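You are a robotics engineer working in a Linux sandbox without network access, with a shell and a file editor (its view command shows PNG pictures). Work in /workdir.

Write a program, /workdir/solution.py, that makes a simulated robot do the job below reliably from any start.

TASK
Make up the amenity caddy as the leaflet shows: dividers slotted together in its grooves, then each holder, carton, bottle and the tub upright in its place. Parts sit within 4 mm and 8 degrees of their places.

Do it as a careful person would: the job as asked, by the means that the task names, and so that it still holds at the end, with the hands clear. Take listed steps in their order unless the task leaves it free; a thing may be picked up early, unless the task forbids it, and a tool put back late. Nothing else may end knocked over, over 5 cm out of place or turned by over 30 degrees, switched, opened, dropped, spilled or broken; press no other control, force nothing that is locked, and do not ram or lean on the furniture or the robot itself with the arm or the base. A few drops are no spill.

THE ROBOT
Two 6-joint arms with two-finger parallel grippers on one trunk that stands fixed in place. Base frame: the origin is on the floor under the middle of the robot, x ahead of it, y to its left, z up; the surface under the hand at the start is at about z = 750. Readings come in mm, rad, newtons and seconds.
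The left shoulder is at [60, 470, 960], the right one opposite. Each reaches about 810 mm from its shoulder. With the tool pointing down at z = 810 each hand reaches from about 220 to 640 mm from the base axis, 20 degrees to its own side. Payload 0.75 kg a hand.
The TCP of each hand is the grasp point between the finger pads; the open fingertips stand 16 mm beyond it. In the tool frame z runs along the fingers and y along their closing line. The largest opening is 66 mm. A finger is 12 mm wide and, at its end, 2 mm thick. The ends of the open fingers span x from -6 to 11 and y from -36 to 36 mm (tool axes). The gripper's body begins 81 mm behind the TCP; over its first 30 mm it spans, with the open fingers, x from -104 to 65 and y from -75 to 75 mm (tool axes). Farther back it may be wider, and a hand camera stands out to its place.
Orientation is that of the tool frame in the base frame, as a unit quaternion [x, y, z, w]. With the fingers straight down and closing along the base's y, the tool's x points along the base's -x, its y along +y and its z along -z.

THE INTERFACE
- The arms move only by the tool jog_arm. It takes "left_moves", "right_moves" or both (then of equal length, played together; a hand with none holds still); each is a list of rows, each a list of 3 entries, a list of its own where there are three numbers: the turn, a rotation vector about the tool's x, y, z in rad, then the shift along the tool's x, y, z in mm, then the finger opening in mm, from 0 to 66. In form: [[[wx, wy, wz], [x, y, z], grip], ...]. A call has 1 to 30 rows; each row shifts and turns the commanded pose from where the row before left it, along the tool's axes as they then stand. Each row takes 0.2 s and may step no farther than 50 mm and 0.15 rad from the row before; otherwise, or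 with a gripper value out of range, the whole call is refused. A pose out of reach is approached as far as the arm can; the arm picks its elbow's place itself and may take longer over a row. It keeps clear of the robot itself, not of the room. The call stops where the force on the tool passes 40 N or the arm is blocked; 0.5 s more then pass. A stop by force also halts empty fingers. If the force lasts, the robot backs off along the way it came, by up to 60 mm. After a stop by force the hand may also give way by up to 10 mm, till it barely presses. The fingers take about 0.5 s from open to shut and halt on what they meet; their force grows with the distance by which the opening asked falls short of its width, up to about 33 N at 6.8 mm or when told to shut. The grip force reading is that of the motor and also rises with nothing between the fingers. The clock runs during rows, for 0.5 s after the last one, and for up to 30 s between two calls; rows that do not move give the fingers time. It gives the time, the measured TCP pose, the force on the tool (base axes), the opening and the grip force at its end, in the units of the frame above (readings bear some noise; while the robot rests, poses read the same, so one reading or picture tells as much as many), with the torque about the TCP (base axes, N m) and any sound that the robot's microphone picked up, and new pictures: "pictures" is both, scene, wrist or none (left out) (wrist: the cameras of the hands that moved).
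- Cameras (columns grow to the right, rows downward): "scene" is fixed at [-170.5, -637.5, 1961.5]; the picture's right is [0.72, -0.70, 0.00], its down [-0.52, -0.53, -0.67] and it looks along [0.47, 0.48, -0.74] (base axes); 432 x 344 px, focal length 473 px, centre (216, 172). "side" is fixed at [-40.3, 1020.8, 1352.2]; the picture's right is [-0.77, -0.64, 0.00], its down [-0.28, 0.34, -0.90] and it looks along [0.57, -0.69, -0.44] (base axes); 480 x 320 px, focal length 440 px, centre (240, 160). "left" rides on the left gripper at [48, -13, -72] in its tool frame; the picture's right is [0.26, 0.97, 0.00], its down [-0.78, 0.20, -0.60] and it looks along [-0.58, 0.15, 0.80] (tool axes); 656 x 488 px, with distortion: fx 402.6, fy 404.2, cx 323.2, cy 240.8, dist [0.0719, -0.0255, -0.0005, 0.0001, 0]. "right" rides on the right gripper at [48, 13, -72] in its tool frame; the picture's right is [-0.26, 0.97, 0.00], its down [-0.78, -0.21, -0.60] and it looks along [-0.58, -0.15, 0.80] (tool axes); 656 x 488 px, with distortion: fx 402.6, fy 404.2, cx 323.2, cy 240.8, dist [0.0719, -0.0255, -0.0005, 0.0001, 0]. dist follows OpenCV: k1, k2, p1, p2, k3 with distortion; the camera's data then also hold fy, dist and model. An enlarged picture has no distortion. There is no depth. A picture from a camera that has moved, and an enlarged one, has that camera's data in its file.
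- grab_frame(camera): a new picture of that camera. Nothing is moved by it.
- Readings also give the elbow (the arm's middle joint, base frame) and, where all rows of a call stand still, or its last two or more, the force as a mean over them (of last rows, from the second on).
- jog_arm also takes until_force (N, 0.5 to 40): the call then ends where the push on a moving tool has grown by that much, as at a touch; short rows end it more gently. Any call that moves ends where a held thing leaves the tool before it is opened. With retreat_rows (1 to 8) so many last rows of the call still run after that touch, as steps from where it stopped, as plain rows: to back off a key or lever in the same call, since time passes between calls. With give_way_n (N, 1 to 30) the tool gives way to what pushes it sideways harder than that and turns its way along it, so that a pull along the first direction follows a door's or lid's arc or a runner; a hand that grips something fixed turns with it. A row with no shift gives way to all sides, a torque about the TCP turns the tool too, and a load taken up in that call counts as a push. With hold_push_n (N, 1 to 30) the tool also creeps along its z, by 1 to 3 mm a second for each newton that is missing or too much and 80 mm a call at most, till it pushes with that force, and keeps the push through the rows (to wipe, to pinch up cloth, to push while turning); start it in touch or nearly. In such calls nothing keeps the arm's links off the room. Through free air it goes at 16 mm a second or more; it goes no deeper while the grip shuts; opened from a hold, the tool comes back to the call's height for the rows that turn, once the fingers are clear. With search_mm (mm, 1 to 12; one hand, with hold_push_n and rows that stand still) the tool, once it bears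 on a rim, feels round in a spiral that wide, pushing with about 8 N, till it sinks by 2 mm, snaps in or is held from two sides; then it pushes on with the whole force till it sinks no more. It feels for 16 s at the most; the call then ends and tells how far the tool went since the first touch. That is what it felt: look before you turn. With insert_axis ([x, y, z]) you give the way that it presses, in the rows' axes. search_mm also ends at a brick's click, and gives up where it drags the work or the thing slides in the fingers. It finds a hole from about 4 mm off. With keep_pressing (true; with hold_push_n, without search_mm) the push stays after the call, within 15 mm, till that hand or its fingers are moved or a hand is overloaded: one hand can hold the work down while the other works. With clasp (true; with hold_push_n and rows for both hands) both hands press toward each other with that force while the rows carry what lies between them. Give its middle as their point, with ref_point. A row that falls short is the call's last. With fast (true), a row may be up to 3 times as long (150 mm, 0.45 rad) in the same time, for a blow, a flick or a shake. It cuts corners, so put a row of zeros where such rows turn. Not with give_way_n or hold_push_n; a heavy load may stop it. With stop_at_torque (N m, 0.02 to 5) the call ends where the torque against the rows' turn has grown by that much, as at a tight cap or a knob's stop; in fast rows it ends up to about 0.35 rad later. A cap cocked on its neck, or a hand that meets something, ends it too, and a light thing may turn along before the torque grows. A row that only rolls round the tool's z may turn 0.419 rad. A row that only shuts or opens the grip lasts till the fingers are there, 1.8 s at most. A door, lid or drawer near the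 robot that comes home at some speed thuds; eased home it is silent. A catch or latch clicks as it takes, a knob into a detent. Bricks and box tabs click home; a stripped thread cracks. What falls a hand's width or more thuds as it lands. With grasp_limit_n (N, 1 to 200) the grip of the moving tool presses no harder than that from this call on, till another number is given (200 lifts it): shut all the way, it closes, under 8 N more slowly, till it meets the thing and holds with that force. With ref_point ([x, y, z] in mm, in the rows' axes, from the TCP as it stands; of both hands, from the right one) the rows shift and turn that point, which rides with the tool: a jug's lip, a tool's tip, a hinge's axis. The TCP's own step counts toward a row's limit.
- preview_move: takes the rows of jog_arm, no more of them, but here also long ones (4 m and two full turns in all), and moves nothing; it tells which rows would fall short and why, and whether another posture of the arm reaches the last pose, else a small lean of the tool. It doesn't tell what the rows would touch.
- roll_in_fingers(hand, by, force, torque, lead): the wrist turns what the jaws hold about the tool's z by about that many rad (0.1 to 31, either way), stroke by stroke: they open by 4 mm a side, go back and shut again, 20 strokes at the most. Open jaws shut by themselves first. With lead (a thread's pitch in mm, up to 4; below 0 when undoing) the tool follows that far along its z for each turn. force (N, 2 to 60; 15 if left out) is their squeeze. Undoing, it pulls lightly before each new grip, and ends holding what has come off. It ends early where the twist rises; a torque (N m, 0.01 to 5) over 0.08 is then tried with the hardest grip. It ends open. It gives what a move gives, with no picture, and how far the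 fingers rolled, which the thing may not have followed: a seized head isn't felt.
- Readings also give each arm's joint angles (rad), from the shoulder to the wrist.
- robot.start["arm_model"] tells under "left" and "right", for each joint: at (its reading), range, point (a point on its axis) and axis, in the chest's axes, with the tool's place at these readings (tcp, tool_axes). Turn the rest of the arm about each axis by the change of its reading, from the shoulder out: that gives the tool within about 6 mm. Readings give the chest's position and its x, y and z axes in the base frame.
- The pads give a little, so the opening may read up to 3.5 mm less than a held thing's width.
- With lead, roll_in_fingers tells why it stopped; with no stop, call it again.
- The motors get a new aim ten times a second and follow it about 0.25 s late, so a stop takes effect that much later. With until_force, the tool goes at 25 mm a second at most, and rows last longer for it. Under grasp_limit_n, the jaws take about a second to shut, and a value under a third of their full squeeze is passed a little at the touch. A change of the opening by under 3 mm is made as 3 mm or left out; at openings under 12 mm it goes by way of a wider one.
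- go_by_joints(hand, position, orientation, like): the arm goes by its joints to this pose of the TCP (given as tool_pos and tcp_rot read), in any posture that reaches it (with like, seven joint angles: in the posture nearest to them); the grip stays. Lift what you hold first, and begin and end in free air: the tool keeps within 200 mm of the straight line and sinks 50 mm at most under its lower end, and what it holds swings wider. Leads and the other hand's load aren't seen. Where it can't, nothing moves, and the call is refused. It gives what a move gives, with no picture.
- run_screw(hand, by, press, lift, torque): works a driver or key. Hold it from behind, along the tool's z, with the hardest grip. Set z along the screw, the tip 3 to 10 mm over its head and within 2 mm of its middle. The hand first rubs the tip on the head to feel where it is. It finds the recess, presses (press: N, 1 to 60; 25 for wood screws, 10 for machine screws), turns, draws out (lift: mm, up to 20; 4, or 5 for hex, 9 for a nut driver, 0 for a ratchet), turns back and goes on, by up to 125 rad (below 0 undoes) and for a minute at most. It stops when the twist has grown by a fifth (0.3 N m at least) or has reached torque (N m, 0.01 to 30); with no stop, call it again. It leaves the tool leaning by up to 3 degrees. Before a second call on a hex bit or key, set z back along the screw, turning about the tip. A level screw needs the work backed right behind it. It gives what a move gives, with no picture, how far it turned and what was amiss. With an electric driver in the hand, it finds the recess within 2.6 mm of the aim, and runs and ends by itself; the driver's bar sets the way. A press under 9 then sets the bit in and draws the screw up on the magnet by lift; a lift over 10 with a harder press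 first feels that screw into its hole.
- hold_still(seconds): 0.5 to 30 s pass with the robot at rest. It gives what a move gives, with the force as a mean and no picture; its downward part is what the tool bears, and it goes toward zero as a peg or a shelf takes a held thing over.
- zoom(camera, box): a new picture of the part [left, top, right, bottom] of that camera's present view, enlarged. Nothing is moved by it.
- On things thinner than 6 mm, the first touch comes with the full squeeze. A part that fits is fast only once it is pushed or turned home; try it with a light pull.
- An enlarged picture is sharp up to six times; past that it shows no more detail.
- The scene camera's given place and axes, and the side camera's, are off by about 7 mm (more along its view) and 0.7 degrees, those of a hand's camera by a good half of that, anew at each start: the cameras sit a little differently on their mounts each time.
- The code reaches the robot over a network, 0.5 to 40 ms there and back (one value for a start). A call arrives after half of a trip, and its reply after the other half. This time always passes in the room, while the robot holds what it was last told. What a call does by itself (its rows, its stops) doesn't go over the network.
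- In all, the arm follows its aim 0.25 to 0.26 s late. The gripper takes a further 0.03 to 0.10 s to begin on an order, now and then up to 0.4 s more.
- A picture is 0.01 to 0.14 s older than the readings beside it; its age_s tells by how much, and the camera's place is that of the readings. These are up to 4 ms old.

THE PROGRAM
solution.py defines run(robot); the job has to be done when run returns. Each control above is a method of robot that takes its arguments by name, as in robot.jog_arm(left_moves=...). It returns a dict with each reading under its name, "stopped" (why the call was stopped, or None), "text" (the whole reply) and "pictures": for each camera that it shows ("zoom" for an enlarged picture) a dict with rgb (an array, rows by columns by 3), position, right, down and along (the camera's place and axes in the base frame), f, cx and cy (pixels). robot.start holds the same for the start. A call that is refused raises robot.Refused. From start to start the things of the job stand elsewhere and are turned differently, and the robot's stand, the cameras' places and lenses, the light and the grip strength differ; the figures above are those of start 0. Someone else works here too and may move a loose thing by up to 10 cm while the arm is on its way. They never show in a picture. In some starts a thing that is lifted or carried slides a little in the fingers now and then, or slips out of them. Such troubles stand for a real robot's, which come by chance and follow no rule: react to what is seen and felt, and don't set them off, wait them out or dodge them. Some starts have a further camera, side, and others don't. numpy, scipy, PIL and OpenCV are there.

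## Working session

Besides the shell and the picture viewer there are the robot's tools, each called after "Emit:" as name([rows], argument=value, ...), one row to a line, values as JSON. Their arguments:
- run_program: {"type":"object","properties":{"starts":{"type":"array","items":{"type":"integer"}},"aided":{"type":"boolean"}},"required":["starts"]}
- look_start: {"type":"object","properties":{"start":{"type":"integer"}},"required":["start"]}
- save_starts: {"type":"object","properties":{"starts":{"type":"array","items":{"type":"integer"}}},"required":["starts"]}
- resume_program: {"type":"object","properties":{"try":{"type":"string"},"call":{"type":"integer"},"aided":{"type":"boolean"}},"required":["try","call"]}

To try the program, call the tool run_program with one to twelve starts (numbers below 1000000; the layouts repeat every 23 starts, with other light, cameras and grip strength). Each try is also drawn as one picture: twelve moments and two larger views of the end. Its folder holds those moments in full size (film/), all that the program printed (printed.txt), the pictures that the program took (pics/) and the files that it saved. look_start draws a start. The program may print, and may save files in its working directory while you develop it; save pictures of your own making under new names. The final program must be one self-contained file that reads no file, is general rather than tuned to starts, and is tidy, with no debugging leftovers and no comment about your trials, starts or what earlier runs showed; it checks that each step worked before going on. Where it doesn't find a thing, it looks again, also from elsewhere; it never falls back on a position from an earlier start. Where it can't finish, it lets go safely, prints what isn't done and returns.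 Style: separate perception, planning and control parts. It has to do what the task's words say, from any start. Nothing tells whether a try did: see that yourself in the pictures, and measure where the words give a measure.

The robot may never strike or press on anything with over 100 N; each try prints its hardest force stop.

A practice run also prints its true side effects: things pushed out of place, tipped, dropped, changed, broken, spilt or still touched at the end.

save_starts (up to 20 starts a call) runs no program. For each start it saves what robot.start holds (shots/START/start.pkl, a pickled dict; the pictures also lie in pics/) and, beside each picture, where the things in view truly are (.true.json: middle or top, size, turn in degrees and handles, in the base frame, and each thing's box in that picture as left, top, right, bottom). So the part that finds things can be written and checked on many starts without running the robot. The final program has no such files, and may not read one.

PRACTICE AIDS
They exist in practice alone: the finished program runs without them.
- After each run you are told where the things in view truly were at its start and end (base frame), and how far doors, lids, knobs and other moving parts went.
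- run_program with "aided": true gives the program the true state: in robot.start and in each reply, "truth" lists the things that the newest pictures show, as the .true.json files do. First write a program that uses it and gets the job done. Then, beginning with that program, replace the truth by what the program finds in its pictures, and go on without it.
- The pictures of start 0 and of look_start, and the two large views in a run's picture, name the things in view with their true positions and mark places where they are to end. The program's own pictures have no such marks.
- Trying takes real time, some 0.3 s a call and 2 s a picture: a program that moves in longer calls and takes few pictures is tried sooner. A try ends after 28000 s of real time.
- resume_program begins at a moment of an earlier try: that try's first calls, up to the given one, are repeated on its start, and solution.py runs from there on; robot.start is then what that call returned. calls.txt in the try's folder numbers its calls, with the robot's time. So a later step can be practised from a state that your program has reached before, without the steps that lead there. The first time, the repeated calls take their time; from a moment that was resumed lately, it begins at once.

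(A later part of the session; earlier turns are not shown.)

```bash
cd /workdir && cat src/g_job.py
```

```text
# ======================================================================================
# The job
# ======================================================================================

SEARCH_ORDER = sorted(THINGS, key=lambda name: (name in DIVIDERS, name not in PARTS))
SWEEP = [np.array([x, y]) for x in (500.0, 300.0) for y in np.arange(-480.0, 481, 160)]


class Stuck(Exception):
    """The job can't go on."""


class Job:
    def __init__(self, robot):
        self.rig = Rig(robot)
        self.belief = self.rig.belief
        self.last_seen, self.picked, self.done = {}, {}, []

    # ---- finding things

    def loose(self):
        """The things that stand by themselves, or are lost."""
        return [name for name in SEARCH_ORDER if name not in self.belief.poses or not self.belief.parents[name]]

    def inspect(self, spot, distance, wanted, turn=0.0, hands=None):
        """Look at a spot from above and search the picture for wanted things. Gives the known ones that it confirms."""
        rig, belief = self.rig, self.belief
        for hand in hands or sorted(HANDS, key=lambda hand: -SIDES[hand] * spot[1]):
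            if not belief.load(hand):
                rig.rest(other_hand(hand))
                tool = plan_overview(belief, hand, np.array([*spot[:2], TABLE + 30]), distance, turn * SIDES[hand])
                if tool is not None:
                    break
        else:
            return set()
        rig.arms[hand].grip = WIDEST
        rig.travel(hand, tool)
        seen = rig.look(hand)
        for name in self.loose():
            if seen.get(name) is False:
                belief.forget(name)
            elif seen.get(name) and name in belief.facing:
                belief.reconsider(rig.views[hand], hand, name)
        for name in self.loose():
            if not belief.knows(name) and (name in wanted or name in self.last_seen):
                belief.search(rig.views[hand], hand, name)
            if belief.knows(name):
                self.last_seen[name] = belief.pose(name)[:2, 3]
        return {name for name in seen if seen[name]}

    def find(self, names, guess):
        """Look until a second picture has confirmed each of these things: about a guess first, then all over."""
        belief, confirmed, doubts = self.belief, set(), dict.fromkeys(names, 0)
        spots = [None] * 4 + sorted(SWEEP, key=lambda spot: np.linalg.norm(spot - guess))
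        for turn in itertools.cycle(np.array([0, -25, 20, -50]) * DEG):
            confirmed &= set(belief.known())
            fresh = [name for name in names if belief.knows(name) and name not in confirmed and doubts[name] < 3]
            if fresh:
                doubts.update({name: doubts[name] + 1 for name in fresh})
                spot, distance = np.mean([self.last_seen[name] for name in fresh], axis=0), 450
            elif all(map(belief.knows, names)):
                return
            elif spots:
                spot, distance = spots.pop(0), 500
                if spot is None:
                    spot = np.mean([self.last_seen[name] for name in names if name in self.last_seen] or [guess], axis=0)
            else:
                raise Stuck('did not find the ' + ', '.join(name for name in names if not belief.knows(name)))
            confirmed |= self.inspect(spot, distance, names, turn)

    def find_lost(self):
        for name in self.loose():
            if not self.belief.knows(name):
                self.find([name], self.last_seen[name])

    def recheck(self, name):
        """Look at a thing from afar, and search for it if it is gone."""
        if name not in self.inspect(self.belief.pose(name)[:2, 3], 410, [name], -25 * DEG):
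            self.find([name], self.last_seen[name])

    def survey(self):
        """Find the trays with their parts, and the caddy; each hand sees the caddy, so that both agree on it."""
        self.rig.move({hand: [RESTS[hand]] for hand in HANDS})
        for hand, tray in zip(HANDS, TRAYS):
            self.find([name for name in PARTS if TRAY_OF[name] == tray] + [tray], np.array([500, 40 + 290 * SIDES[hand]]))
            between = self.last_seen[tray] - (0, 290 * SIDES[hand])
            self.inspect(self.last_seen.get('caddy', between), 410, ['caddy'], -30 * DEG, [hand])
        self.last_seen.setdefault('caddy', between)
        self.find_lost()

    # ---- taking hold

    def take_hold(self, name, grasp, wary):
        """Close a hand on a thing, after looking at it on the way down. True if the fingers have it.

        A wary hand also stays away if a thing nearby isn't where it was.
        """
        rig, belief, hand = self.rig, self.belief, grasp.hand

        def over(height):
            return shifted(belief.pose(name) @ grasp.hold, Z * height)

        def in_order(seen):
            strays = [other for other in self.loose() if seen.get(other) is False and self.near(other, name)]
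            return name not in strays and not (wary and strays) and fits_in(belief, hand, over(0), grasp.width, name, 1.5)

        back = -over(0)[:3, 2] if over(0)[2, 0] < 0 else Z
        rig.arms[hand].grip = WIDEST
        rig.travel(hand, shifted(over(grasp.depth + 10), 40 * back))
        first = rig.look(hand, [name])
        if first[name] is False or not in_order(first):
            return False
        rig.arms[hand].grip = grasp.opening
        rig.move({hand: [over(grasp.depth + 8)]}, 2 * GENTLE)
        second = rig.look(hand, [name])[name]
        if second is False or not (first[name] or second) or not in_order({}):
            return False
        rig.settle(hand, over(grasp.depth + 6), 1.5)
        rig.move({hand: [over(0)]}, GENTLE, free=False)
        if np.linalg.norm(rig.miss(hand, over(0))) > 7:
            return False
        rig.settle(hand, over(0), 1.5, 2)
        held = inverse(belief.pose(hand)) @ belief.pose(name)
        if not max(grasp.width - 6, 1.4) < rig.grip(hand, 0, SQUEEZES.get(THINGS[name][0], 200)) < grasp.width + 2:
            rig.grip(hand, grasp.opening)
            return False
        if name in PARTS:
            held = shifted(inverse(grasp.hold), (held - inverse(grasp.hold))[:3, 3] * (1, 0, 1))
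            belief.put(name, held, spread(1.5 * DEG, 1.5), hand)
        return True

    def near(self, name, other):
        return self.belief.knows(name) and np.linalg.norm((self.belief.pose(name) - self.belief.pose(other))[:3, 3]) < 150

    def put_down(self, hand):
        """Stand a held part back where it was picked up."""
        rig, belief, name = self.rig, self.belief, self.belief.load(hand)
        place, grasp = self.picked[name]
        rig.rest(other_hand(hand))

        def tool():
            upright_part = place @ inverse(belief.poses[name])
            return upright_part if fits_in(belief, hand, upright_part, grasp.width, name, 1) else place @ grasp.hold

        rig.travel(hand, shifted(tool(), 15 * Z))
        rig.look(hand, [name])
        rig.move({hand: [shifted(tool(), -2 * Z)]}, GENTLE / 2, free=False)
        rig.relax(hand)
        belief.put(name, place, STANDING)
        rig.grip(hand, grasp.opening)
        rig.rise(hand, grasp.depth + 40)

    # ---- moving the caddy

    def haul(self, place):
        """Drag the empty caddy by its leading wall to a place, squaring it up on the way."""
        rig, belief = self.rig, self.belief
        pose = belief.pose('caddy')
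        goal = upright((*place, TABLE), yaw_of(pose) - wrapped(yaw_of(pose), np.pi / 2))
        grasp = plan_haul(belief, goal)
        if grasp is None:
            raise Stuck('no hand reaches the caddy')
        hand = grasp.hand
        if self.take_hold('caddy', grasp, wary=False):
            rig.drag(hand, goal @ grasp.hold)
            end = belief.pose(hand) @ inverse(grasp.hold)
            belief.put('caddy', upright((*end[:2, 3], TABLE), yaw_of(end)), STANDING)
            rig.grip(hand, grasp.opening)
        rig.rise(hand, 50)
        self.inspect(belief.pose('caddy')[:2, 3], 330, ['caddy'], -50 * DEG, [hand])
        self.find_lost()

    def draw_caddy_near(self):
        """Bring the caddy in front of the trays and between the arms, where both reach all of it."""
        belief = self.belief
        for _ in range(5):
            x, y = belief.pose('caddy')[:2, 3]
            beside = [tray for tray in TRAYS if abs(y) > 35 and y * belief.pose(tray)[1, 3] < 0]
            near = min([310] + [carry(belief.pose(tray), THINGS[tray][0].corners)[:, 0].min() - CADDY_SIZE[1] / 2 - 10
                                for tray in beside])
            if x > near + 6:
                self.haul((near, y))
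            elif abs(y) > 35:
                self.haul((min(x, near), 0))
            else:
                return
        raise Stuck('could not draw the caddy near')

    def shove(self, goal):
        """Slide the full caddy toward a goal with the open fingertips, by a hand's width at most."""
        rig, belief = self.rig, self.belief
        way = goal[:3, 3] - belief.pose('caddy')[:3, 3]
        goal = shifted(goal, -unit(way) * max(np.linalg.norm(way) - 130, 0))
        plan = plan_shove(belief, goal)
        if plan is None:
            raise Stuck('no hand can push the caddy back')
        hand, hold = plan

        def ready():
            return shifted(belief.pose('caddy') @ hold, -STAND_OFF * unit(way))

        if np.linalg.norm(rig.miss(hand, ready())) > 30:
            rig.rest(other_hand(hand))
            rig.arms[hand].grip = WIDEST
            rig.travel(hand, shifted(ready(), 50 * Z))
            if not rig.look(hand, ['caddy'])['caddy']:
                self.find(['caddy'], self.last_seen['caddy'])
                return
            rig.settle(hand, shifted(ready(), 25 * Z), 2)
        rig.move({hand: [ready()]}, GENTLE)
        rig.drag(hand, goal @ hold)
        end = belief.pose(hand) @ inverse(hold)
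        belief.put('caddy', upright((*end[:2, 3], TABLE), yaw_of(end)), STANDING)
        rig.move({hand: [ready()]}, GENTLE)
        rig.look(hand, ['caddy'])
        self.last_seen['caddy'] = belief.pose('caddy')[:2, 3]

    def return_caddy(self, home):
        """Push the caddy sideways into its lane between the trays, then back to where it stood."""
        for _ in range(10):
            pose = self.belief.pose('caddy')
            x, y = pose[:2, 3]
            square = yaw_of(pose) - wrapped(yaw_of(pose), np.pi / 2)
            if np.linalg.norm(pose[:2, 3] - home) < 28:
                return
            aside = abs(y - home[1]) > 20 and x < 340
            self.shove(upright((x if aside else home[0] - 10, home[1], TABLE), square))
        raise Stuck('could not push the caddy back')

    # ---- filling the caddy

    def fetch(self, name):
        """Pick a part up. Gives the grasp."""
        belief = self.belief
        for attempt in range(6):
            self.find_lost()
            grasp, place = plan_grasp(belief, name, 4.5 if attempt < 2 else 2.5), belief.pose(name)
            if not belief.parents[name]:
                self.picked[name] = place, grasp
            if grasp and self.take_hold(name, grasp, wary=attempt == 0):
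                self.rig.rise(grasp.hand, 25, GENTLE)
                return grasp
            if grasp:
                self.rig.rise(grasp.hand, 50)
            self.inspect(place[:2, 3], 410, [], -25 * DEG * (attempt % 3))
        raise Stuck('could not pick up the ' + name)

    def install(self, name):
        """Bring a part to its place, starting over where it slips away or doesn't go in."""
        for _ in range(5):
            try:
                grasp = self.fetch(name)
                if Insertion(self, name, grasp).run():
                    return self.done.append(name)
                if self.belief.load(grasp.hand):
                    self.put_down(grasp.hand)
            except Slipped:
                self.last_seen[name] = self.belief.pose(name)[:2, 3]
                self.belief.forget(name)
        raise Stuck('could not seat the ' + name)

    def fill(self):
        for step in LEAFLET:
            for name in step:
                self.install(name)

    def let_go(self):
        for hand in HANDS:
            with contextlib.suppress(Slipped):
                if self.belief.load(hand):
                    self.put_down(hand)


class Insertion:
    """Setting one held part into its place, under the eyes of both hands.

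    The part swivels between the pads at the slightest catch, so only pictures can tell that it is in.
    """

    def __init__(self, job, name, grasp):
        self.job, self.rig, self.belief = job, job.rig, job.belief
        self.name, self.grasp, self.hand = name, grasp, grasp.hand
        self.parent, self.shape = PLACES[name][0], THINGS[name][0]
        self.mouth = THINGS[self.parent][0].size[2] - PLACES[name][1][2, 3]
        self.setting = None

    def plan(self):
        """Choose how to set the part in as it is now held. False if there is no way."""
        belief = self.belief
        cost, self.setting = plan_setting(belief, self.hand, self.name, inverse(belief.poses[self.name]),
                                          self.grasp.width, Room(belief.bodies(but=[self.name])), 1.0)
        return np.isfinite(cost)

    def above(self, height):
        """The part's pose at a height above its seat."""
        return shifted(self.belief.pose(self.parent) @ self.setting.seat, Z * height)

    def tool(self, height):
        return self.above(height) @ inverse(self.belief.poses[self.name])

    def heights(self):
        """How high the points of the part's foot are above its seat."""
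        return carry(inverse(self.above(0)) @ self.belief.pose(self.name), self.shape.foot)[:, 2]

    def watch(self, touched=False):
        """Look with both cameras. Gives those of the part, its parent and the caddy that either of them confirms."""
        wanted = list(dict.fromkeys(['caddy', self.parent, self.name]))
        for name in wanted if touched else ():
            self.belief.loosen(name, self.belief.play(name) / (1 if name == self.name else 30))
        looks = [self.rig.look(hand, wanted) for hand in (other_hand(self.hand), self.hand)]
        return {name for name in wanted if any(seen[name] for seen in looks)}

    def approach(self):
        """Bring the part over its place. True once the cameras have seen both as expected."""
        rig, belief, hand, watcher = self.rig, self.belief, self.hand, other_hand(self.hand)
        for _ in range(4):
            if not self.plan():
                return False
            viewpoint = plan_watch(belief, rig.views, hand, self.name, self.above(self.mouth + 4))
            if viewpoint is not None:
                rig.travel(watcher, viewpoint)
            planned = self.tool(self.mouth)
            rig.travel(hand, planned, steps=2)
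            seen = self.watch()
            if 'caddy' not in seen:
                self.job.recheck('caddy')
                continue
            if self.name in DIVIDERS:
                belief.reconsider(rig.views[watcher], watcher, self.name)
            if self.name not in seen:
                belief.observe(rig.views[watcher], watcher, self.name, 0.7, 8)
            elif np.linalg.norm(twist_between(planned, self.tool(self.mouth)) * (100, 100, 100, 1, 1, 1)) < 35:
                rig.move({hand: [self.tool(self.heights().mean()), self.tool(self.mouth + 5)]}, 1.5 * GENTLE)
                self.watch()
                return True
        return False

    def workable(self):
        """Whether the arm can still put the part in as it has swivelled."""
        return fits_in(self.belief, self.hand, self.tool(self.setting.short + 3), self.grasp.width, self.name, -1)

    def enter(self):
        """Get the whole foot past the rim."""
        rig, hand, mouth = self.rig, self.hand, self.mouth
        for attempt in range(8):
            if not self.workable():
                break
            rig.settle(hand, self.tool(mouth + 2.5), 1.0, 2)
            rig.stir(hand, self.tool(mouth - 5), 1.2 + 0.3 * min(attempt, 4))
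            if self.name in self.watch(touched=True) and self.heights().max() < mouth - 1.5:
                return True
            rig.rise(hand, mouth + 3 - self.heights().min(), GENTLE)
        return False

    def lower(self):
        """Go down in short steps, stirring where the part hangs. True if it gets as deep as planned."""
        rig, hand, floor = self.rig, self.hand, self.setting.short
        for attempt in range(6):
            before = np.inf
            while floor + 1.2 < self.heights().mean() < before - 3:
                before = self.heights().mean()
                rig.move({hand: [self.tool(max(before - 8, floor - 3))]}, GENTLE / 2, free=False)
            rig.relax(hand)
            if self.name in self.watch(touched=True) and self.heights().max() < floor + 3:
                return True
            if not self.workable():
                break
            rig.stir(hand, self.tool(self.heights().mean() - 4), 1.6 + 0.3 * attempt)
        return False

    def release(self):
        """Let go and look. True if the part sits in its place."""
        rig, belief, name = self.rig, self.belief, self.name
        left_at = inverse(belief.pose(self.parent)) @ shifted(belief.pose(name), -Z * self.heights().min())
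        belief.put(name, left_at, spread(2 * DEG, (1, 1, 1 + self.heights().min() / 2)), self.parent)
        rig.grip(self.hand, max(self.setting.opening, 14))
        rig.rise(self.hand, self.grasp.depth + 30)
        seen = name in self.watch() or name in self.job.inspect(belief.pose(name)[:2, 3], 300, [])
        if not seen or self.heights().max() > 3.5:
            return False
        belief.put(name, PLACES[name][1], spread(0.5 * DEG, (0.8, 0.8, 0.3)), self.parent)
        return True

    def run(self):
        """True if the part sits in its place; otherwise it may still be in the hand."""
        for _ in range(2):
            if not self.approach():
                break
            if self.enter() and self.lower():
                return self.release()
            self.rig.rise(self.hand, self.mouth + 10 - self.heights().min(), GENTLE)
        return False


def run(robot):
    job = Job(robot)
    try:
        job.survey()
        home = job.last_seen['caddy']
        job.draw_caddy_near()
        job.fill()
        job.return_caddy(home)
    except (Stuck, robot.Refused) as trouble:
        job.let_go()
        missing = [name for name in PLACES if name not in job.done]
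        print(f'Not done ({trouble}):', ', '.join(missing) or 'sliding the caddy back')
    job.rig.rest(*HANDS)
```

```bash
cd /workdir && cat src/c_vision.py; cat dev/log.py; cat build.sh
```

```text
# ======================================================================================
# Perception, part 1: what one picture tells
# ======================================================================================

# A colour is (log R/G, log B/G, log lightness) in a picture balanced on the table.
# paint: the mean colour and its spread, first on faces that look up, then on the sides
PAINTS = {
    'table': [(0.135, -0.30, -0.10), (0.025, 0.04, 0.28), (0.135, -0.30, -0.10), (0.025, 0.04, 0.28)],
    'wood': [(0.155, -0.38, 0.18), (0.025, 0.04, 0.16), (0.20, -0.46, -0.67), (0.035, 0.055, 0.32)],
    'bore': [(0.24, -0.54, -1.00), (0.04, 0.08, 0.25), (0.24, -0.54, -1.00), (0.04, 0.08, 0.25)],
    'grey': [(-0.04, -0.02, 0.06), (0.025, 0.03, 0.17), (-0.02, -0.09, -0.63), (0.07, 0.10, 0.26)],
    'floor': [(-0.03, -0.02, -0.15), (0.025, 0.04, 0.40), (-0.02, -0.09, -0.63), (0.07, 0.10, 0.26)],
    'groove': [(-0.08, -0.02, -1.10), (0.07, 0.07, 0.45), (-0.08, -0.02, -1.40), (0.07, 0.07, 0.45)],
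    'label': [(0.22, -0.80, -0.50), (0.05, 0.14, 0.25), (0.22, -0.80, -0.50), (0.05, 0.14, 0.25)],
    'brown': [(0.17, -0.13, -0.85), (0.04, 0.055, 0.27), (0.22, -0.24, -1.20), (0.045, 0.07, 0.30)],
    'black': [(0.02, -0.05, -1.40), (0.10, 0.12, 0.35), (0.05, -0.10, -1.70), (0.10, 0.15, 0.35)],
    'white': [(0.02, -0.07, 0.43), (0.025, 0.03, 0.13), (0.03, -0.06, -0.14), (0.045, 0.05, 0.29)],
    'yellow': [(0.15, -0.85, 0.24), (0.025, 0.08, 0.14), (0.19, -1.05, -0.42), (0.035, 0.11, 0.33)],
    'orange': [(0.57, -0.80, -0.12), (0.04, 0.09, 0.15), (0.60, -1.05, -0.80), (0.06, 0.22, 0.33)],
    'pink': [(0.42, 0.11, 0.20), (0.03, 0.04, 0.14), (0.47, 0.13, -0.48), (0.06, 0.06, 0.32)],
    'purple': [(0.27, 0.47, 0.03), (0.03, 0.05, 0.15), (0.31, 0.39, -0.90), (0.08, 0.13, 0.35)],
    'blue': [(-0.37, 0.40, -0.12), (0.045, 0.045, 0.14), (-0.35, 0.37, -0.63), (0.09, 0.08, 0.26)],
    'teal': [(-0.63, -0.01, -0.37), (0.09, 0.035, 0.16), (-0.86, 0.02, -1.10), (0.19, 0.055, 0.31)],
    'gloss': [(-0.55, -0.03, -0.65), (0.20, 0.05, 0.30), (-0.75, 0.00, -1.00), (0.22, 0.06, 0.31)],
    'sheen': [(-0.25, -0.14, -0.80), (0.15, 0.08, 0.33), (-0.25, -0.14, -0.80), (0.15, 0.08, 0.33)],
    'green': [(-0.68, -0.43, -0.44), (0.05, 0.045, 0.14), (-0.80, -0.46, -1.05), (0.11, 0.08, 0.29)],
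}
# Each paint has two rows in these tables: its top and its side.
TONE_OF = {paint: 2 * index for index, paint in enumerate(PAINTS)}
TONE_MEANS, TONE_SPREADS = np.array(list(PAINTS.values()), np.float32).reshape(-1, 2, 3).transpose(1, 0, 2)

EDGE_ERROR, SWELL, INDEPENDENT_EDGES, SHADOW = 0.5, 0.3, 25, 0.35

Edges = namedtuple('Edges', 'pixels normals means spreads weights slopes swells')
Sighting = namedtuple('Sighting', 'twist information quality count')


def colour_of(rgb):
    rgb = np.maximum(rgb, 0) + np.float32(4)
    logs = np.log(rgb)
    return np.stack([logs[..., 0] - logs[..., 1], logs[..., 2] - logs[..., 1], np.log(rgb.sum(-1) / 390)], -1)


def likeness(colours, mean, spreads, shadow=0.0):
    """Near 1 for colours within the spreads of the mean, or darker by a shadow, falling toward 0 farther off."""
    offsets = colours - mean
    offsets[..., 2] -= np.clip(offsets[..., 2], -shadow, 0)
    return 1 / (1 + (((offsets / spreads) ** 2).sum(-1) / 14) ** 2)


def white_balance(rgb):
    """Gains that give the table, which fills much of the picture, its standard colour."""
    pixels = cv2.GaussianBlur(rgb, (0, 0), 2)[::4, ::4].reshape(-1, 3).astype(float)
    a, b, light = colour_of(pixels).T
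    wooden = (a > 0) & (a < 0.3) & (b < -0.17) & (b > -0.48) & (light > -1)
    table = np.median(pixels[wooden], axis=0) if wooden.mean() > 0.03 else np.array([150.0, 131.0, 95.0])
    return (np.array([150.0, 131.0, 95.0]) / table).astype(np.float32)


class View:
    """A picture and its camera. pose starts as the robot reads it and is then corrected."""

    def __init__(self, picture, gains):
        self.rgb = cv2.GaussianBlur(picture['rgb'].astype(np.float32), (0, 0), 0.7) * gains
        self.size = np.array(self.rgb.shape[1::-1])
        axes = np.column_stack([picture['right'], picture['down'], picture['along']])
        self.pose = frame(Rotation.from_matrix(axes).as_matrix(), picture['position'])
        self.focal = np.array([picture['f'], picture.get('fy', picture['f'])], float)
        self.centre = np.array([picture['cx'], picture['cy']]) - 0.5
        self.dist = np.array(picture.get('dist', np.zeros(5)), float)

    @property
    def eye(self):
        return self.pose[:3, 3]

    def distorted(self, flat):
        k1, k2, p1, p2, k3 = self.dist
        x, y = flat[..., 0], flat[..., 1]
        r = np.minimum(x * x + y * y, 1.5)
        gain = 1 + r * (k1 + r * (k2 + r * k3))
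        return np.stack([x * gain + 2 * p1 * x * y + p2 * (r + 2 * x * x),
                         y * gain + p1 * (r + 2 * y * y) + 2 * p2 * x * y], -1)

    def project(self, points):
        local = (points - self.eye) @ self.pose[:3, :3]
        flat = local[..., :2] / np.maximum(local[..., 2:], 1e-3)
        return self.distorted(np.clip(flat, -20, 20)) * self.focal + self.centre

    def rays(self, pixels):
        seen = flat = (pixels - self.centre) / self.focal
        for _ in range(4):
            flat = flat + seen - self.distorted(flat)
        return unit(np.c_[flat, np.ones(len(flat))] @ self.pose[:3, :3].T)

    def shows(self, pixels, margin=3):
        return ((pixels >= margin) & (pixels < self.size - 1 - margin)).all(-1)

    def colours(self, pixels):
        """Colours at a table (rows by columns by 2) of pixel places."""
        pixels = pixels.astype(np.float32)
        return cv2.remap(self.rgb, pixels[..., 0], pixels[..., 1], cv2.INTER_CUBIC, borderMode=cv2.BORDER_REPLICATE)


def cast(eye, rays, bodies):
    """For each ray: how far it gets, the index of the body that it meets (or -1) and the tone there."""
    depth, met = np.full(len(rays), np.inf), np.full(len(rays), -1)
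    tones = np.full(len(rays), TONE_OF['table'])
    for index, body in enumerate(bodies):
        rotation = body.pose[:3, :3]
        origin, local = (eye - body.pose[:3, 3]) @ rotation, rays @ rotation
        toward = body.shape.centre - origin
        nearest = np.maximum(local @ toward, 0)
        near = np.flatnonzero(toward @ toward - nearest ** 2 < (body.shape.radius + body.grown) ** 2)
        for solid in body.shape.solids if len(near) else ():
            reach, face = solid.hit(origin, local[near], body.grown)
            first = (reach < depth[near]) & (reach > 0)
            depth[near[first]], met[near[first]] = reach[first], index
            normals = solid.normals[face[first]]
            grazing = (solid.paint == 'gloss') & ((normals * local[near[first]]).sum(1) > -0.28)
            tones[near[first]] = (np.where(grazing, TONE_OF['sheen'], TONE_OF[solid.paint or body.paint])
                                  + (normals @ rotation[2] < 0.7))
    return depth, met, tones


def edge_points(shape, eye, step):
    """Points and tangents along a shape's edges as seen from eye, all in the shape's frame."""
    lines = list(shape.lines)
    for radius, bottom, top in shape.flanks:
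        off = np.arccos(min(radius / max(np.hypot(*eye[:2]), 1e-6), 1))
        for angle in np.arctan2(eye[1], eye[0]) + np.array([-off, off]) if off else ():
            side = radius * np.array([np.cos(angle), np.sin(angle), 0])
            lines.append((side + Z * bottom, side + Z * top))
    points, tangents = [], []
    for start, end in lines:
        length = np.linalg.norm(end - start)
        count = max(int(length / step), 1)
        points.append(start + np.outer((np.arange(count) + 0.5) / count, end - start))
        tangents.append(np.tile((end - start) / length, (count, 1)))
    for radius, z, x in shape.rings:
        ring = circle(radius, z, x, max(int(2 * np.pi * radius / step), 16))
        points.append(ring)
        tangents.append(np.cross(Z, ring - (x, 0, z)) / radius)
    return np.concatenate(points), np.concatenate(tangents)


def trace(view, body, others, pivot):
    """The edges that a body should show, with the colours to expect on its own side and beyond.

    slopes tell by how many pixels each moves along its normal under a twist about the pivot.
    """
    eye = carry(inverse(body.pose), view.eye)
    pixel = max(np.linalg.norm(eye - body.shape.centre), 80) / view.focal[0]
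    points, tangents = edge_points(body.shape, eye, min(7 * pixel, 5))
    points, tangents = carry(body.pose, points), tangents @ body.pose[:3, :3].T
    pixels = view.project(points)
    inside = view.shows(pixels, 6)
    points, tangents, pixels = points[inside], tangents[inside], pixels[inside]
    gradient = np.stack([view.project(points + 0.01 * axis) - pixels for axis in np.eye(3)], -1) / 0.01
    along = np.einsum('nij,nj->ni', gradient, tangents)
    normals = unit(along[:, ::-1] * (1, -1))
    bodies = [body] + others
    rays = np.concatenate([unit(points - view.eye)] + [view.rays(pixels + s * 2 * normals) for s in (-1, 1)])
    depth, met, tones = (a.reshape(3, -1) for a in cast(view.eye, rays, bodies))
    distance = np.linalg.norm(points - view.eye, axis=1)
    veiled = np.array([b.grown > 0 for b in bodies] + [False])[met[1:]] & (depth[1:] < distance + 25)
    keep = (depth[0] > distance - 0.3) & (met[1:] == 0).any(0) & ~veiled.any(0)
    keep &= np.linalg.norm(along, axis=1) * pixel > 0.2
    means, spreads = TONE_MEANS[tones[1:]], TONE_SPREADS[tones[1:]]
    means[..., 2] -= 0.22 * ((depth[1:] > distance + 10) & (met[1:] >= 0) & (tones[1:] % 2 == 0))
    flip = (met[2] == 0) & ((met[1] != 0) | (means[1, :, 2] > means[0, :, 2]))
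    normals[flip] *= -1
    means[:, flip], spreads[:, flip] = means[::-1, flip], spreads[::-1, flip]
    difference = means[0] - means[1]
    weights = np.clip(np.linalg.norm(difference / np.hypot(*spreads), axis=1) / 2, 0.2, 1)
    spreads = np.sqrt(spreads ** 2 + (0.15 * difference) ** 2 + (0.01 * np.exp(-means[..., 2:])) ** 2)
    pull = np.einsum('ni,nij->nj', normals, gradient)
    slopes = np.c_[np.cross(points - pivot, pull), pull]
    swells = np.hypot(SWELL, body.shape.give * np.linalg.norm(pull, axis=1))
    columns = pixels, normals, means.transpose(1, 0, 2), spreads.transpose(1, 0, 2), weights, slopes, swells
    return Edges(*(column[keep] for column in columns))


def trace_group(view, group, others):
    """The edges of bodies that move as one, about the first one's origin."""
    traced = [trace(view, body, group[:index] + group[index + 1:] + others, group[0].pose[:3, 3])
              for index, body in enumerate(group)]
    return Edges(*(np.concatenate(column) for column in zip(*traced)))


def edge_weight(edges):
    """What one edge point counts for. Neighbours share their errors, so a long outline tells no more than a few."""
    return min(1, INDEPENDENT_EDGES / (edges.weights.sum() + 1e-6)) / EDGE_ERROR ** 2


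def edge_evidence(view, edges, reach):
    """Across each edge, pixel by pixel within reach: how much it looks like that edge (0 to 1), and where exactly."""
    offsets = np.arange(-reach - 3, reach + 4)
    places = edges.pixels[:, None] + offsets[:, None] * edges.normals[:, None]
    along = (edges.normals[:, ::-1] * (1, -1))[:, None]
    rgb = np.mean([view.colours(places + s * along) for s in (-2, 0, 2)], axis=0)
    size = np.linalg.norm(gaussian_filter1d(rgb, 0.8, axis=1, order=1), axis=2)
    before, here, after = size[:, 2:-4], size[:, 3:-3], size[:, 4:-2]
    rows, columns = np.nonzero((here >= before) & (here > after) & view.shows(places[:, 3:-3]))
    inner = colour_of((rgb[rows, columns] + rgb[rows, columns + 1]) / 2)
    outer = colour_of((rgb[rows, columns + 5] + rgb[rows, columns + 6]) / 2)
    means, spreads = edges.means[rows], edges.spreads[rows]
    expected = means[:, 0] - means[:, 1]
    way = expected / (spreads ** 2).sum(1)
    share = ((inner - outer) * way).sum(1) / ((expected * way).sum(1) + 1e-6)
    agreement = np.where(edges.weights[rows] > 0.25, np.clip(share / 0.45, 0.05, 1), 0.5)
    contrast = here[rows, columns] / (np.linalg.norm(rgb[rows, columns + 3], axis=1) + 40)
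    strength = np.zeros(here.shape)
    strength[rows, columns] = (agreement * contrast ** 2 / (contrast ** 2 + 0.02 ** 2)
                               * (0.05 + 0.95 * likeness(inner, means[:, 0], spreads[:, 0], SHADOW))
                               * (0.40 + 0.60 * likeness(outer, means[:, 1], spreads[:, 1], SHADOW)))
    bend = np.minimum(before - 2 * here + after, -1e-6)
    return strength, offsets[3:-3] + np.clip(0.5 * (before - after) / bend, -0.5, 0.5)


def best_guesses(edges, strength, places, covariance, slack, wanted, count=200):
    """Distinct twists that explain many edges, from guesses built by matching one edge after another."""
    rng = np.random.default_rng(0)
    slopes, reach = edges.slopes, strength.shape[1] // 2
    twists, doubts = np.zeros((count, 6)), np.tile(covariance, (count, 1, 1))
    guesses, promise = np.arange(count), strength.max(1) ** 2 + 1e-6
    for _ in range(9):
        offered = rng.choice(len(slopes), (count, 8), p=promise / promise.sum())
        variances = ((slopes[offered] @ doubts) * slopes[offered]).sum(2)
        picked = offered[guesses, variances.argmax(1)]
        slope, variance = slopes[picked], variances.max(1) + slack ** 2
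        misses = places[picked] - (slope * twists).sum(1)[:, None]
        odds = strength[picked] ** 2 * np.exp(-0.5 * misses ** 2 / variance[:, None])
        choice = (np.log(odds + 1e-30) + rng.gumbel(size=odds.shape)).argmax(1)
        lean = np.einsum('gij,gj->gi', doubts, slope) * (odds[guesses, choice] > 0.002)[:, None]
        twists += lean * (misses[guesses, choice] / variance)[:, None]
        doubts -= lean[:, :, None] * lean[:, None, :] / variance[:, None, None]
    twists[0] = 0
    tolerant = gaussian_filter1d(maximum_filter1d(strength, 2 * int(slack) + 1, axis=1), slack / 2, axis=1)
    moves = twists @ slopes.T
    scores = tolerant[np.arange(len(slopes)), np.clip(np.rint(moves).astype(int) + reach, 0, 2 * reach)].sum(1)
    scores -= 0.5 * (np.linalg.solve(covariance, twists.T).T * twists).sum(1)
    chosen = []
    while len(chosen) < wanted and np.isfinite(scores.max()):
        chosen.append(twists[scores.argmax()])
        scores[np.abs(moves - moves[scores.argmax()]).max(1) < 2.5 * slack] = -np.inf
    return chosen


def polish(edges, strength, places, twist, mean, covariance, slack):
    """Robust least squares on the nearest good edges. Gives the twist, its information and each edge's match.

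    A seventh unknown takes up how blur or a dent makes the whole outline swell or shrink.
    """
    slopes, rows = np.c_[edges.slopes, edges.swells], np.arange(len(strength))
    prior, state = block_diag(np.linalg.inv(covariance), 1), np.r_[twist, 0]
    for width in np.geomspace(2 * slack, 1.2, 7):
        misses = places - (slopes @ state)[:, None]
        matches = strength * np.exp(-0.5 * (misses / width) ** 2)
        best = matches.argmax(1)
        match = matches[rows, best]
        weights = match / (1 + (misses[rows, best] / (0.6 * width)) ** 2) * edge_weight(edges)
        information = (slopes.T * weights) @ slopes
        state = np.linalg.solve(information + prior, slopes.T @ (weights * places[rows, best]) + prior[:, :6] @ mean)
    shared = np.outer(information[6, :6], information[6, :6]) / (information[6, 6] + prior[6, 6])
    return state[:6], information[:6, :6] - shared, match


def twisted(group, twist):
    motion = nudged(group[0].pose, twist) @ inverse(group[0].pose)
    return [body._replace(pose=motion @ body.pose) for body in group]


def fits(view, group, others, covariance, start, doubt, wanted):
    """One round of fitting about a start: for each of some twists, its sighting and the doubt that is left."""
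    edges = trace_group(view, twisted(group, start), others)
    if edges.weights.sum() < 8:
        return []
    sigma = np.sqrt(((edges.slopes @ doubt) * edges.slopes).sum(1).max())
    slack = float(np.clip(sigma / 6, 1, 3.5))
    strength, places = edge_evidence(view, edges, int(np.clip(3 * sigma + 3, 6, 90)))
    results = []
    for step in best_guesses(edges, strength, places, doubt, slack, wanted) if sigma > 1.5 else [np.zeros(6)]:
        step, information, match = polish(edges, strength, places, step, -start, covariance, slack)
        quality = edges.weights @ np.minimum(match / 0.5, 1) / edges.weights.sum()
        moved = np.abs(edges.slopes @ step).max()
        left = np.linalg.inv(np.linalg.inv(covariance) + information / INDEPENDENT_EDGES / (1 + moved / 4) ** 2)
        twist = np.r_[turn_of(spin(step[:3]) @ spin(start[:3])), step[3:] + start[3:]]
        results.append((Sighting(twist, information, quality, edges.weights.sum()), left if moved > 1.5 else None))
    return results


def locate(view, group, others, covariance):
    """The twist, within the covariance, that fits a group's edges to the picture. None if little of it can show."""
    covariance = covariance + spread(1e-4, 0.02)
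    best, best_score = None, -np.inf
    for sighting, doubt in fits(view, group, others, covariance, np.zeros(6), covariance, 3):
        for _ in range(4):
            again = [] if doubt is None else fits(view, group, others, covariance, sighting.twist, doubt, 1)
            if again:
                sighting, doubt = again[0]
        score = sighting.quality - 0.3 * sighting.twist @ np.linalg.solve(covariance, sighting.twist) / sighting.count
        if score > best_score:
            best, best_score = sighting, score
        if best_score > 0.85:
            break
    return best


def preference(view, first, second, others):
    """By about how many pixels the picture suits the first body better, where the two would look different."""
    corners = view.project(np.concatenate([carry(body.pose, body.shape.corners) for body in (first, second)]))
    low, high = np.clip([corners.min(0), corners.max(0)], 2, view.size - 3)
    step = max(np.sqrt(np.prod(high - low) / 15000), 1)
    pixels = np.dstack(np.meshgrid(*(np.arange(a, b + 1, step) for a, b in zip(low, high)))).reshape(-1, 2)
    (_, met, tones), (_, rival_met, rival_tones) = (cast(view.eye, view.rays(pixels), [body] + others)
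                                                    for body in (first, second))
    veiled = np.array([False] + [body.grown > 0 for body in others] + [False])
    telling = (tones != rival_tones) & ~veiled[met] & ~veiled[rival_met]
    if not telling.any():
        return 0.0
    colours = colour_of(view.colours(pixels[None, telling])[0])
    suits = [likeness(colours, TONE_MEANS[t[telling]], TONE_SPREADS[t[telling]], SHADOW) for t in (tones, rival_tones)]
    return float((suits[0] - suits[1]).sum() * step ** 2)


def likely_places(view, shape, paint, floor, veils, count=6):
    """Upright poses at which a thing's top face matches the picture, mapped onto the plane of that face."""
    cell, half = 2.0, int(np.hypot(*shape.size[:2]) / 4) + 6
    xs, ys = np.meshgrid(np.arange(150, 760, cell), np.arange(-700, 760, cell))
    points = np.dstack([xs, ys, np.full(xs.shape, floor + shape.size[2])])
    pixels = view.project(points)
    tone = TONE_OF[paint]
    match = likeness(colour_of(view.colours(pixels)), TONE_MEANS[tone], TONE_SPREADS[tone] * (1, 1, 1.3)) - 0.5
    seen = view.shows(pixels) & ((points - view.eye) @ view.pose[:3, 2] > 0)
    if not seen.any():
        return []
    coarse = np.dstack(np.meshgrid(*(np.arange(4.0, size, 8) for size in view.size)))
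    veiled = cast(view.eye, view.rays(coarse.reshape(-1, 2)), veils)[1].reshape(coarse.shape[:2]) >= 0
    spots = np.minimum(pixels[seen].astype(int) // 8, np.array(veiled.shape[::-1]) - 1)
    seen[seen] = ~veiled[spots[:, 1], spots[:, 0]]
    window = tuple(slice(where.min(), where.max() + 1) for where in np.nonzero(seen))
    match, points = np.where(seen, match, 0).astype(np.float32)[window], points[window]
    us, vs = np.meshgrid(*[np.arange(-half, half + 1) * cell] * 2)
    grid = np.dstack([us, vs, np.full(us.shape, shape.corners[:, 2].max() - 0.05)])
    best, best_yaw = np.full(match.shape, -1.0), np.zeros(match.shape)
    step = min(10 * DEG, max(shape.size[1], 8) / shape.size[0] / 2)
    for yaw in np.arange(0, np.pi, step) if shape.period else [0.0]:
        local = grid @ spin(Z * yaw)
        outside = shape.hull.distance(local)
        top = outside < 0.3
        for bore in (solid for solid in shape.solids if solid.paint == 'bore'):
            top &= bore.distance(local) > 0
        around = ~top & (outside < 8)
        kernel = (top / top.sum() - around / around.sum()).astype(np.float32)
        score = cv2.filter2D(match, -1, kernel, borderType=cv2.BORDER_CONSTANT)
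        best_yaw[score > best], best = yaw, np.maximum(score, best)
    poses = []
    while len(poses) < count and best.max() > 0.15:
        spot = np.unravel_index(best.argmax(), best.shape)
        poses.append(upright((*points[spot][:2], floor), best_yaw[spot]))
        best[np.linalg.norm(points - points[spot], axis=2) < max(12, shape.size[0] / 4)] = -1
    return poses

# ---------------- dev logging ----------------
import pickle, time, copy, traceback, sys
np.set_printoptions(precision=1, suppress=True, linewidth=200)
LOG=[]; TXT=[]; ST=dict(call=0,t=0,pic=0,last={},F={})
def say(*a): TXT.append(f"[{ST['call']} {ST['t']:.0f}s] "+' '.join(str(x) for x in a))
class Spy:
    def __init__(s,robot): s._r=robot; s.start=robot.start; s.Refused=robot.Refused
    def __getattr__(s,k):
        f=getattr(s._r,k)
        def g(**kw):
            r=f(**kw); ST['call']+=1; ST['t']=r.get('time_s',ST['t']); ST['reply']=r
            if r.get('stopped'): say('STOPPED',r['stopped'])
            if r.get('pictures'): ST['pic']+=1
            x=[l for l in r['text'].split('\n') if l and not l.startswith(('time_s','left_','right_','chest','left joints allow','right joints allow'))]
            if x and k!='grab_frame': say('TEXT',' | '.join(x)[:300])
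            LOG.append(('call',ST['call'],k,kw,{a:b for a,b in r.items() if a not in('pictures','text')}))
            return r
        return g
def wrap(cls,name,before=None,after=None):
    f=getattr(cls,name)
    def g(self,*a,**k):
        if before: before(self,*a,**k)
        r=f(self,*a,**k)
        if after: after(self,r,*a,**k)
        return r
    setattr(cls,name,g)
def short(n): return n if n in HANDS else ''.join(w[:2] for w in n.split()) if ' ' in n else n[:5]
def snap(b):
    c=copy.copy(b); d={k:copy.deepcopy(v) for k,v in c.__dict__.items()}; d['covariance']=d['covariance'].astype('f4'); return d
def _sight(b,r,view,hand,key,*a,**k): ST['sight']=r
wrap(Belief,'sight',after=_sight)
def _obs(b,r,view,hand,key,least=0,wide=1):
    s=ST['sight']
    if wide>1 and not r: return
    ST['last'][key]=f"{short(key)}{'W' if wide>1 else '+' if r else '?' if r is None else '!'}"+(f"{s.quality*100:.0f}/{s.count:.0f}" if s else '')+(f"~{np.linalg.norm(s.twist[3:]):.0f}" if r and np.linalg.norm(s.twist[3:])>2 else '')
wrap(Belief,'observe',after=_obs)
def _lk0(rig,hand,*a): ST['last']={}; ST['pre']=snap(rig.belief)
def _lk(rig,r,hand,*a):
    say('look',hand[0],' '.join(ST['last'].values())); LOG.append(('look',ST['call'],hand,ST['pre'],snap(rig.belief),rig.gains[hand]))
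wrap(Rig,'look',_lk0,_lk)
def _se(b,r,view,hand,name):
    say('search',short(name),r,*((b.pose(name)[:3,3],f"{yaw_of(b.pose(name))/DEG:.0f}",f"f{b.facing.get(name,0):.0f}") if r else ()))
wrap(Belief,'search',after=_se)
def _mv(rig,r,routes,pace=0,free=True):
    for h,t in routes.items():
        m=twist_between(t[-1],rig.belief.pose(h))
        say(' mv',h[0],t[-1][:3,3],'miss',m[3:],m[:3]/DEG,'F',np.array(ST['reply'][h+'_force']),'' if free else 'C')
wrap(Rig,'move',after=_mv)
wrap(Rig,'stir',after=lambda rig,r,h,t,rad: say(' stir',h[0],f'{rad:.1f}','miss',rig.miss(h,t),'F',np.array(ST['reply'][h+'_force'])))
wrap(Rig,'grip',after=lambda rig,r,h,o,*a: say(' grip',h[0],o,'->',r,ST['reply'][h+'_grasp_force']))
def rel(b,name):
    par,seat=PLACES[name]; p=inverse(b.pose(par)@seat)@b.pose(name); per=THINGS[name][0].period
    z=p[:3,2]; d=b.doubt_from(name,par)
    return f"{p[:3,3]} tilt {np.array([-z[1],z[0]])/DEG} yaw {wrapped(yaw_of(p),per)/DEG if per else 0:.2f} sd {np.sqrt(np.diag(d)[3:]).round(2).tolist()}"
wrap(Insertion,'watch',after=lambda j,r,*a,**k: say('  rel',short(j.name),'+'.join(map(short,sorted(r))),rel(j.belief,j.name),f"h {j.heights().min():.1f}..{j.heights().max():.1f}"))
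for _c,_skip in ((Job,('__init__','loose','near','find_lost')),(Insertion,('__init__','above','tool','heights','watch','run','workable'))):
    for _n in [k for k,v in _c.__dict__.items() if callable(v) and k not in _skip]:
        wrap(_c,_n,(lambda n: lambda j,*a,**k: say('##',n,*[x for x in a if isinstance(x,(str,int,list)) or isinstance(x,np.ndarray) and x.ndim==1]))(_n),
             (lambda n: lambda j,r,*a,**k: r is False and say('#FAILED',n))(_n))
_run=run
def run(robot):
    t=time.time()
    try: _run(Spy(robot))
    except BaseException: say(traceback.format_exc()); print(traceback.format_exc()[-1500:])
    print(f"calls {ST['call']} pics {ST['pic']} sim {ST['t']:.0f}s real {time.time()-t:.0f}s cpu {time.process_time():.0f}s")
    open('log.txt','w').write('\n'.join(TXT)+'\n'); pickle.dump(LOG,open('log.pkl','wb'))
#!/bin/bash
# no args: only dev/sol.py ; "final": solution.py = sol ; files: solution.py = sol + files
cd /workdir; cat src/[a-z]_*.py > dev/sol.py
if [ "$1" = final ]; then cp dev/sol.py solution.py; elif [ -n "$1" ]; then cat dev/sol.py "$@" > solution.py; fi
```

```bash
cd /workdir && cat tmp/u1.py; cat dev/sum.py; cat dev/seg.sh dev/ins.sh; python3 dev/sum.py 015 | cut -c1-220 | head -120
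```

```text
import sys; sys.path.insert(0,'dev')
from rep import *
for run in ('015_start100','015_start101'):
    b=belief_of([l for l in load(run) if l[0]=='look'][-1][4]); pose=b.pose('caddy'); x,y=pose[:2,3]
    near=min([310]+[carry(b.pose(t),THINGS[t][0].corners)[:,0].min()-68 for t in TRAYS if y*b.pose(t)[1,3]<0])
    goal=upright((near,y,TABLE),-np.pi/2); print(run,pose[:3,3],near,[b.error(h)[3:] for h in HANDS])
    tips=Y*-53+Z*22
    for hand,turn,lean in itertools.product(HANDS,(0,np.pi),LEANS[:7]):
        hold=pinch(tips,turn,lean); r=[b.as_read(hand,p@hold) for p in (pose,goal)]
        if np.linalg.norm(stretch(hand,r[0]))<590: print(hand,round(turn),round(lean/DEG),[f"{strain(hand,t):.1f} j{joints_for(hand,t)[1]:.2f} g{platform_gap(t):.0f}" for t in r])
# per-part summary of logs: sum.py RUN   (h holds, e entry tries, s stirs while lowering, i inspects, flags)
import sys,glob,re
for f in sorted(glob.glob(f'/workdir/runs/{sys.argv[1]}_*/log.txt'),key=lambda f:int(re.findall(r'start(\d+)',f)[0])):
    L=open(f).read().split('\n'); out=[]; new=lambda n,c: out.append(dict(n=n,c=c,h=0,e=0,s=0,i=0,flag='',ph=''))
    for l in L:
        m=re.match(r'\[(\d+) (\d+)s\] (.*)',l)
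        if not m: continue
        c,t,x=m.groups(); w=x.split()
        if x.startswith('## install'): new(''.join(a[:2] for a in w[2:]) if len(w)>3 else w[2][:5],c)
        elif x.startswith(('## return_caddy','## survey','## draw_caddy','## check')): new(w[1][:4],c)
        elif out:
            cur=out[-1]
            if x.startswith('## take_hold'): cur['h']+=1
            if x.startswith('## inspect'): cur['i']+=1
            if x.startswith(('## enter','## lower')): cur['ph']='e' if 'enter' in x else 's'
            if x.startswith(' stir') and cur['ph']: cur[cur['ph']]+=1
            if x.startswith(('STOPPED','TEXT','Traceback')): cur['flag']+=x[0]
            if x.startswith('#FAILED') and 'take_hold' not in x: cur['flag']+='!'+w[1][:3]
    print(f.split('/')[-2][9:],' '.join(f"{p['n']}@{p['c']}"+''.join(f"{k}{p[k]}" for k,d in (('h',1),('i',0),('e',1),('s',0)) if p[k]>d)+p['flag'][:12] for p in out),t+'s')
#!/bin/bash
# seg.sh run from to
awk -v a=$2 -v b=$3 '{c=substr($1,2)+0; if(c>=a&&c<=b) print}' /workdir/runs/$1/log.txt | sed -E 's/ [a-z]+\?[0-9\/]*//g; s/ [0-9]+s\]/]/; s/  +/ /g; s/\[ /[/g' | cut -c1-${4:-170}
#!/bin/bash
# ins.sh run from to : compact insertion log
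awk -v a=$2 -v b=$3 '{c=substr($1,2)+0; if(c>=a&&c<=b) print}' /workdir/runs/$1/log.txt | grep -vE " look |## (take|fetch|install|approach)" | sed -E 's/ [0-9]+s\]/]/; s/ mv (.) \[[^]]* ([0-9.]+) ?\] miss (\[[^]]*\]) \[[^]]*\]/ \1 z\2 \3/; s/ sd \[[^]]*\]//; s/  +/ /g; s/\[ /[/g' | cut -c1-${4:-110}
100 surv@0i7 draw@16 37s
101 surv@0i8 draw@18 44s
102 surv@0i6 draw@14i1 lodi@30s3 fishdi@78 seshdi@110 fiho@143 seho@176 tub@212 soap@244 shca@277 deki@308 shamp@343 condi@380e2 shge@418 lotio@452 retu@484 704s
103 surv@0i6 draw@14h2i2 lodi@49 fishdi@84e2 seshdi@122 fiho@155 seho@189 tub@220 soap@253 shca@283h2i1 deki@319 shamp@351 condi@384 shge@417 lotio@451s1 retu@487 744s
104 surv@0i7 draw@16h2i2 lodi@53e5s1 fishdi@112 seshdi@147s2 fiho@191 seho@227 tub@260 soap@293 shca@322s2 deki@363 shamp@396 condi@429 shge@461 lotio@494 retu@526 790s
105 surv@0i9 draw@20h2i2 lodi@55s2 fishdi@98 seshdi@130 fiho@163 seho@196 tub@229 soap@261 shca@293 deki@322 shamp@356 condi@391 shge@425 lotio@460 retu@492 730s
106 surv@0i6 draw@14h3i3 lodi@64 fishdi@96 seshdi@129 fiho@162 seho@197 tub@231 soap@266 shca@296 deki@327h2i2ST shamp@375 condi@407e2 shge@445 lotio@482e6 retu@541 807s
107 surv@0i6 draw@14h2i2 lodi@50s2 fishdi@93e2 seshdi@134 fiho@169 seho@205 tub@237h2e3s12!low!low soap@375 shca@404 deki@435e2 shamp@474 condi@507 shge@540 lotio@574 retu@606 905s
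108 surv@0i6 draw@14h4i4 lodi@56h3i3e11!ent!rel fishdi@194h4i20e11s12!ent!low!low 722s
109 surv@0i7 draw@16h2i2 lodi@52h2e2s4!low!app fishdi@145 seshdi@179 fiho@213 seho@246 tub@279h3i1e3s13!low!low soap@423 shca@454e4 deki@501e2 shamp@540 condi@572 shge@606 lotio@641 retu@675 1008s
```

```bash
cd /workdir && cat tmp/r1.py; cat tmp/h1.py; cat dev/rep.py; ls runs | tail -14; ls shots | wc -l
```

```text
# replay the filter through the insertions of a run with the present code: r1.py RUN_startS [names]
import sys; sys.path.insert(0,'dev')
from rep import *
import re
def relv(b,name):
    par,seat=PLACES[name]; p=inverse(b.pose(par)@seat)@b.pose(name); h=carry(p,THINGS[name][0].foot)[:,2]
    return np.r_[p[:2,3],h.mean()]
def replay(run,only=None):
    L=load(run); LL=looks(run); txt=open(f'runs/{run}/log.txt').read().split('\n')
    segs=[]; name=None
    for l in txt:
        m=re.match(r'\[(\d+) \d+s\] (.*)',l)
        if not m: continue
        c,x=int(m[1]),m[2]
        if x.startswith('## install'): name=x[11:]
        if x.startswith('## take_hold') and name: start=c
        if x.startswith(' grip') and ' 0 ->' in x and name: segs.append([name,c,None,None])
        if x.startswith('## enter') and segs[-1][3] is None: segs[-1][3]=c
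        if x.startswith(('## release','#FAILED lower','#FAILED enter')) and segs[-1][2] is None: segs[-1][2]=c
    for name,a,z,ent in segs:
        if z is None or only and not any(o in name for o in only): continue
        b=None; out=[]; qs=[]
        for l in L:
            if l[0]=='call' and 'left_tool_pos' in l[4]: last=l[4]
            if l[0]=='look' and a<l[1]<=z:
                v,pre,h=view_of(LL[l[1]],post=False)
                if b is None: b=pre
                for x in HANDS: b.readings[x]=toolpose(last,x)
                b.openings=dict(pre.openings); wanted=list(dict.fromkeys(['caddy',PLACES[name][0],name]))
                if h!=b.parents[name] and l[1]>ent:
                    for n in wanted: b.loosen(n,b.play(n)/(1 if n==name else 30))
                b.sway(h); before=relv(b,name); seen=b.review(v,h,wanted); qs.append({True:'+',False:'!',None:'?'}[seen[name]])
                if h==b.parents[name]: out.append((relv(b,name),relv(belief_of(l[4]),name),relv(b,name)-before))
        yield name,out,''.join(qs)
if __name__=='__main__':
    np.set_printoptions(precision=1)
    for run in [a for a in sys.argv[1:] if '_' in a]:
        for name,out,qs in replay(run,[a for a in sys.argv[1:] if '_' not in a]):
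            print(run[4:],name[:7],qs[:10],'new',out[1][0],out[2][0],out[-1][0],'old',out[1][1],out[2][1],out[-1][1])
# hold at grasp versus hold after the second watch (logged beliefs)
import sys; sys.path.insert(0,'dev')
from rep import *
for run in sys.argv[1:]:
    L=[l for l in load(run) if l[0]=='look']; cur=None; out=[]
    for l in L:
        pre,post=l[3],l[4]; held=[(n,p) for n,p in pre['parents'].items() if p in HANDS and isinstance(n,str) and n in pre['poses']]
        if not held: cur=None; continue
        n,h=held[0]
        if cur is None: cur=[pre['poses'][n],0]
        cur[1]+=1
        if cur[1]==4:
            m=post['poses'][n]@inverse(cur[0]); d=carry(m,PAD)-PAD; r=turn_of(m[:3,:3])/DEG
            out.append(f"{n.replace(' ','')[:2]}{n.split()[-1][0]}:{d[0]:.0f},{d[2]:.0f},{r[1]:.0f}")
    print(run[9:],' '.join(out))
# replay helpers: looks(run) -> list of (call,hand,pre,post,gains); view(run,look)
import sys; sys.path.insert(0,'/workdir/dev')
from dbg import *
import os,copy
def load(run): return pickle.load(open(f'/workdir/runs/{run}/log.pkl','rb'))
def looks(run):
    L=[l for l in load(run) if l[0]=='look']
    files=sorted(f for f in glob.glob(f'/workdir/runs/{run}/pics/*.png') if not os.path.basename(f).startswith('000'))
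    return {l[1]:(l,f) for l,f in zip(L,files)}
def belief_of(d):
    b=Belief.__new__(Belief); b.__dict__.update(copy.deepcopy(d)); b.covariance=b.covariance.astype(float); return b
def view_of(item,post=True):
    l,f=item; j=json.load(open(f[:-4]+'.json')); j['rgb']=cv2.imread(f)[...,::-1]
    if 'dist' not in j: j['dist']=[0.0719,-0.0255,-0.0005,0.0001,0]
    v=View(j,l[5]); b=belief_of(l[4 if post else 3]); 
    if not post: b.readings=dict(l[4]['readings'])
    v.pose=b.pose((l[2],'camera')); return v,b,l[2]
if __name__=='__main__':
    # rep.py run call [call...]  -> tmp/a.jpg with overlays ; call may be N or N:x0,y0,x1,y1 ; suffix r = raw
    ims=[]; run=None
    for a in sys.argv[1:]:
        if '_' in a: run=a; LL=looks(run); continue
        c,_,box=a.partition(':'); raw=c.endswith('r'); c=int(c.rstrip('r'))
        v,b,h=view_of(LL[c]); sc=1
        if box: box=list(map(int,box.split(','))); sc=656/(box[2]-box[0])
        im=overlay(v,[] if raw else b.bodies()+[b.veil(x) for x in HANDS],scale=sc)
        if box: im=im[int(box[1]*sc):int(box[1]*sc)+488,int(box[0]*sc):int(box[0]*sc)+656]; im=cv2.copyMakeBorder(im,0,488-im.shape[0],0,656-im.shape[1],cv2.BORDER_CONSTANT)
        im=np.ascontiguousarray(im); cv2.putText(im,f'{run[4:]} {c} {h}',(5,20),0,.6,(255,255,255),2); ims.append(im)
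    cv2.imwrite('/workdir/tmp/a.jpg',mont(ims,2 if len(ims)<5 else 3),[1,88])
014_start5
014_start6
014_start7
014_start8
015_start100
015_start101
015_start102
015_start103
015_start104
015_start105
015_start106
015_start107
015_start108
015_start109
40
```

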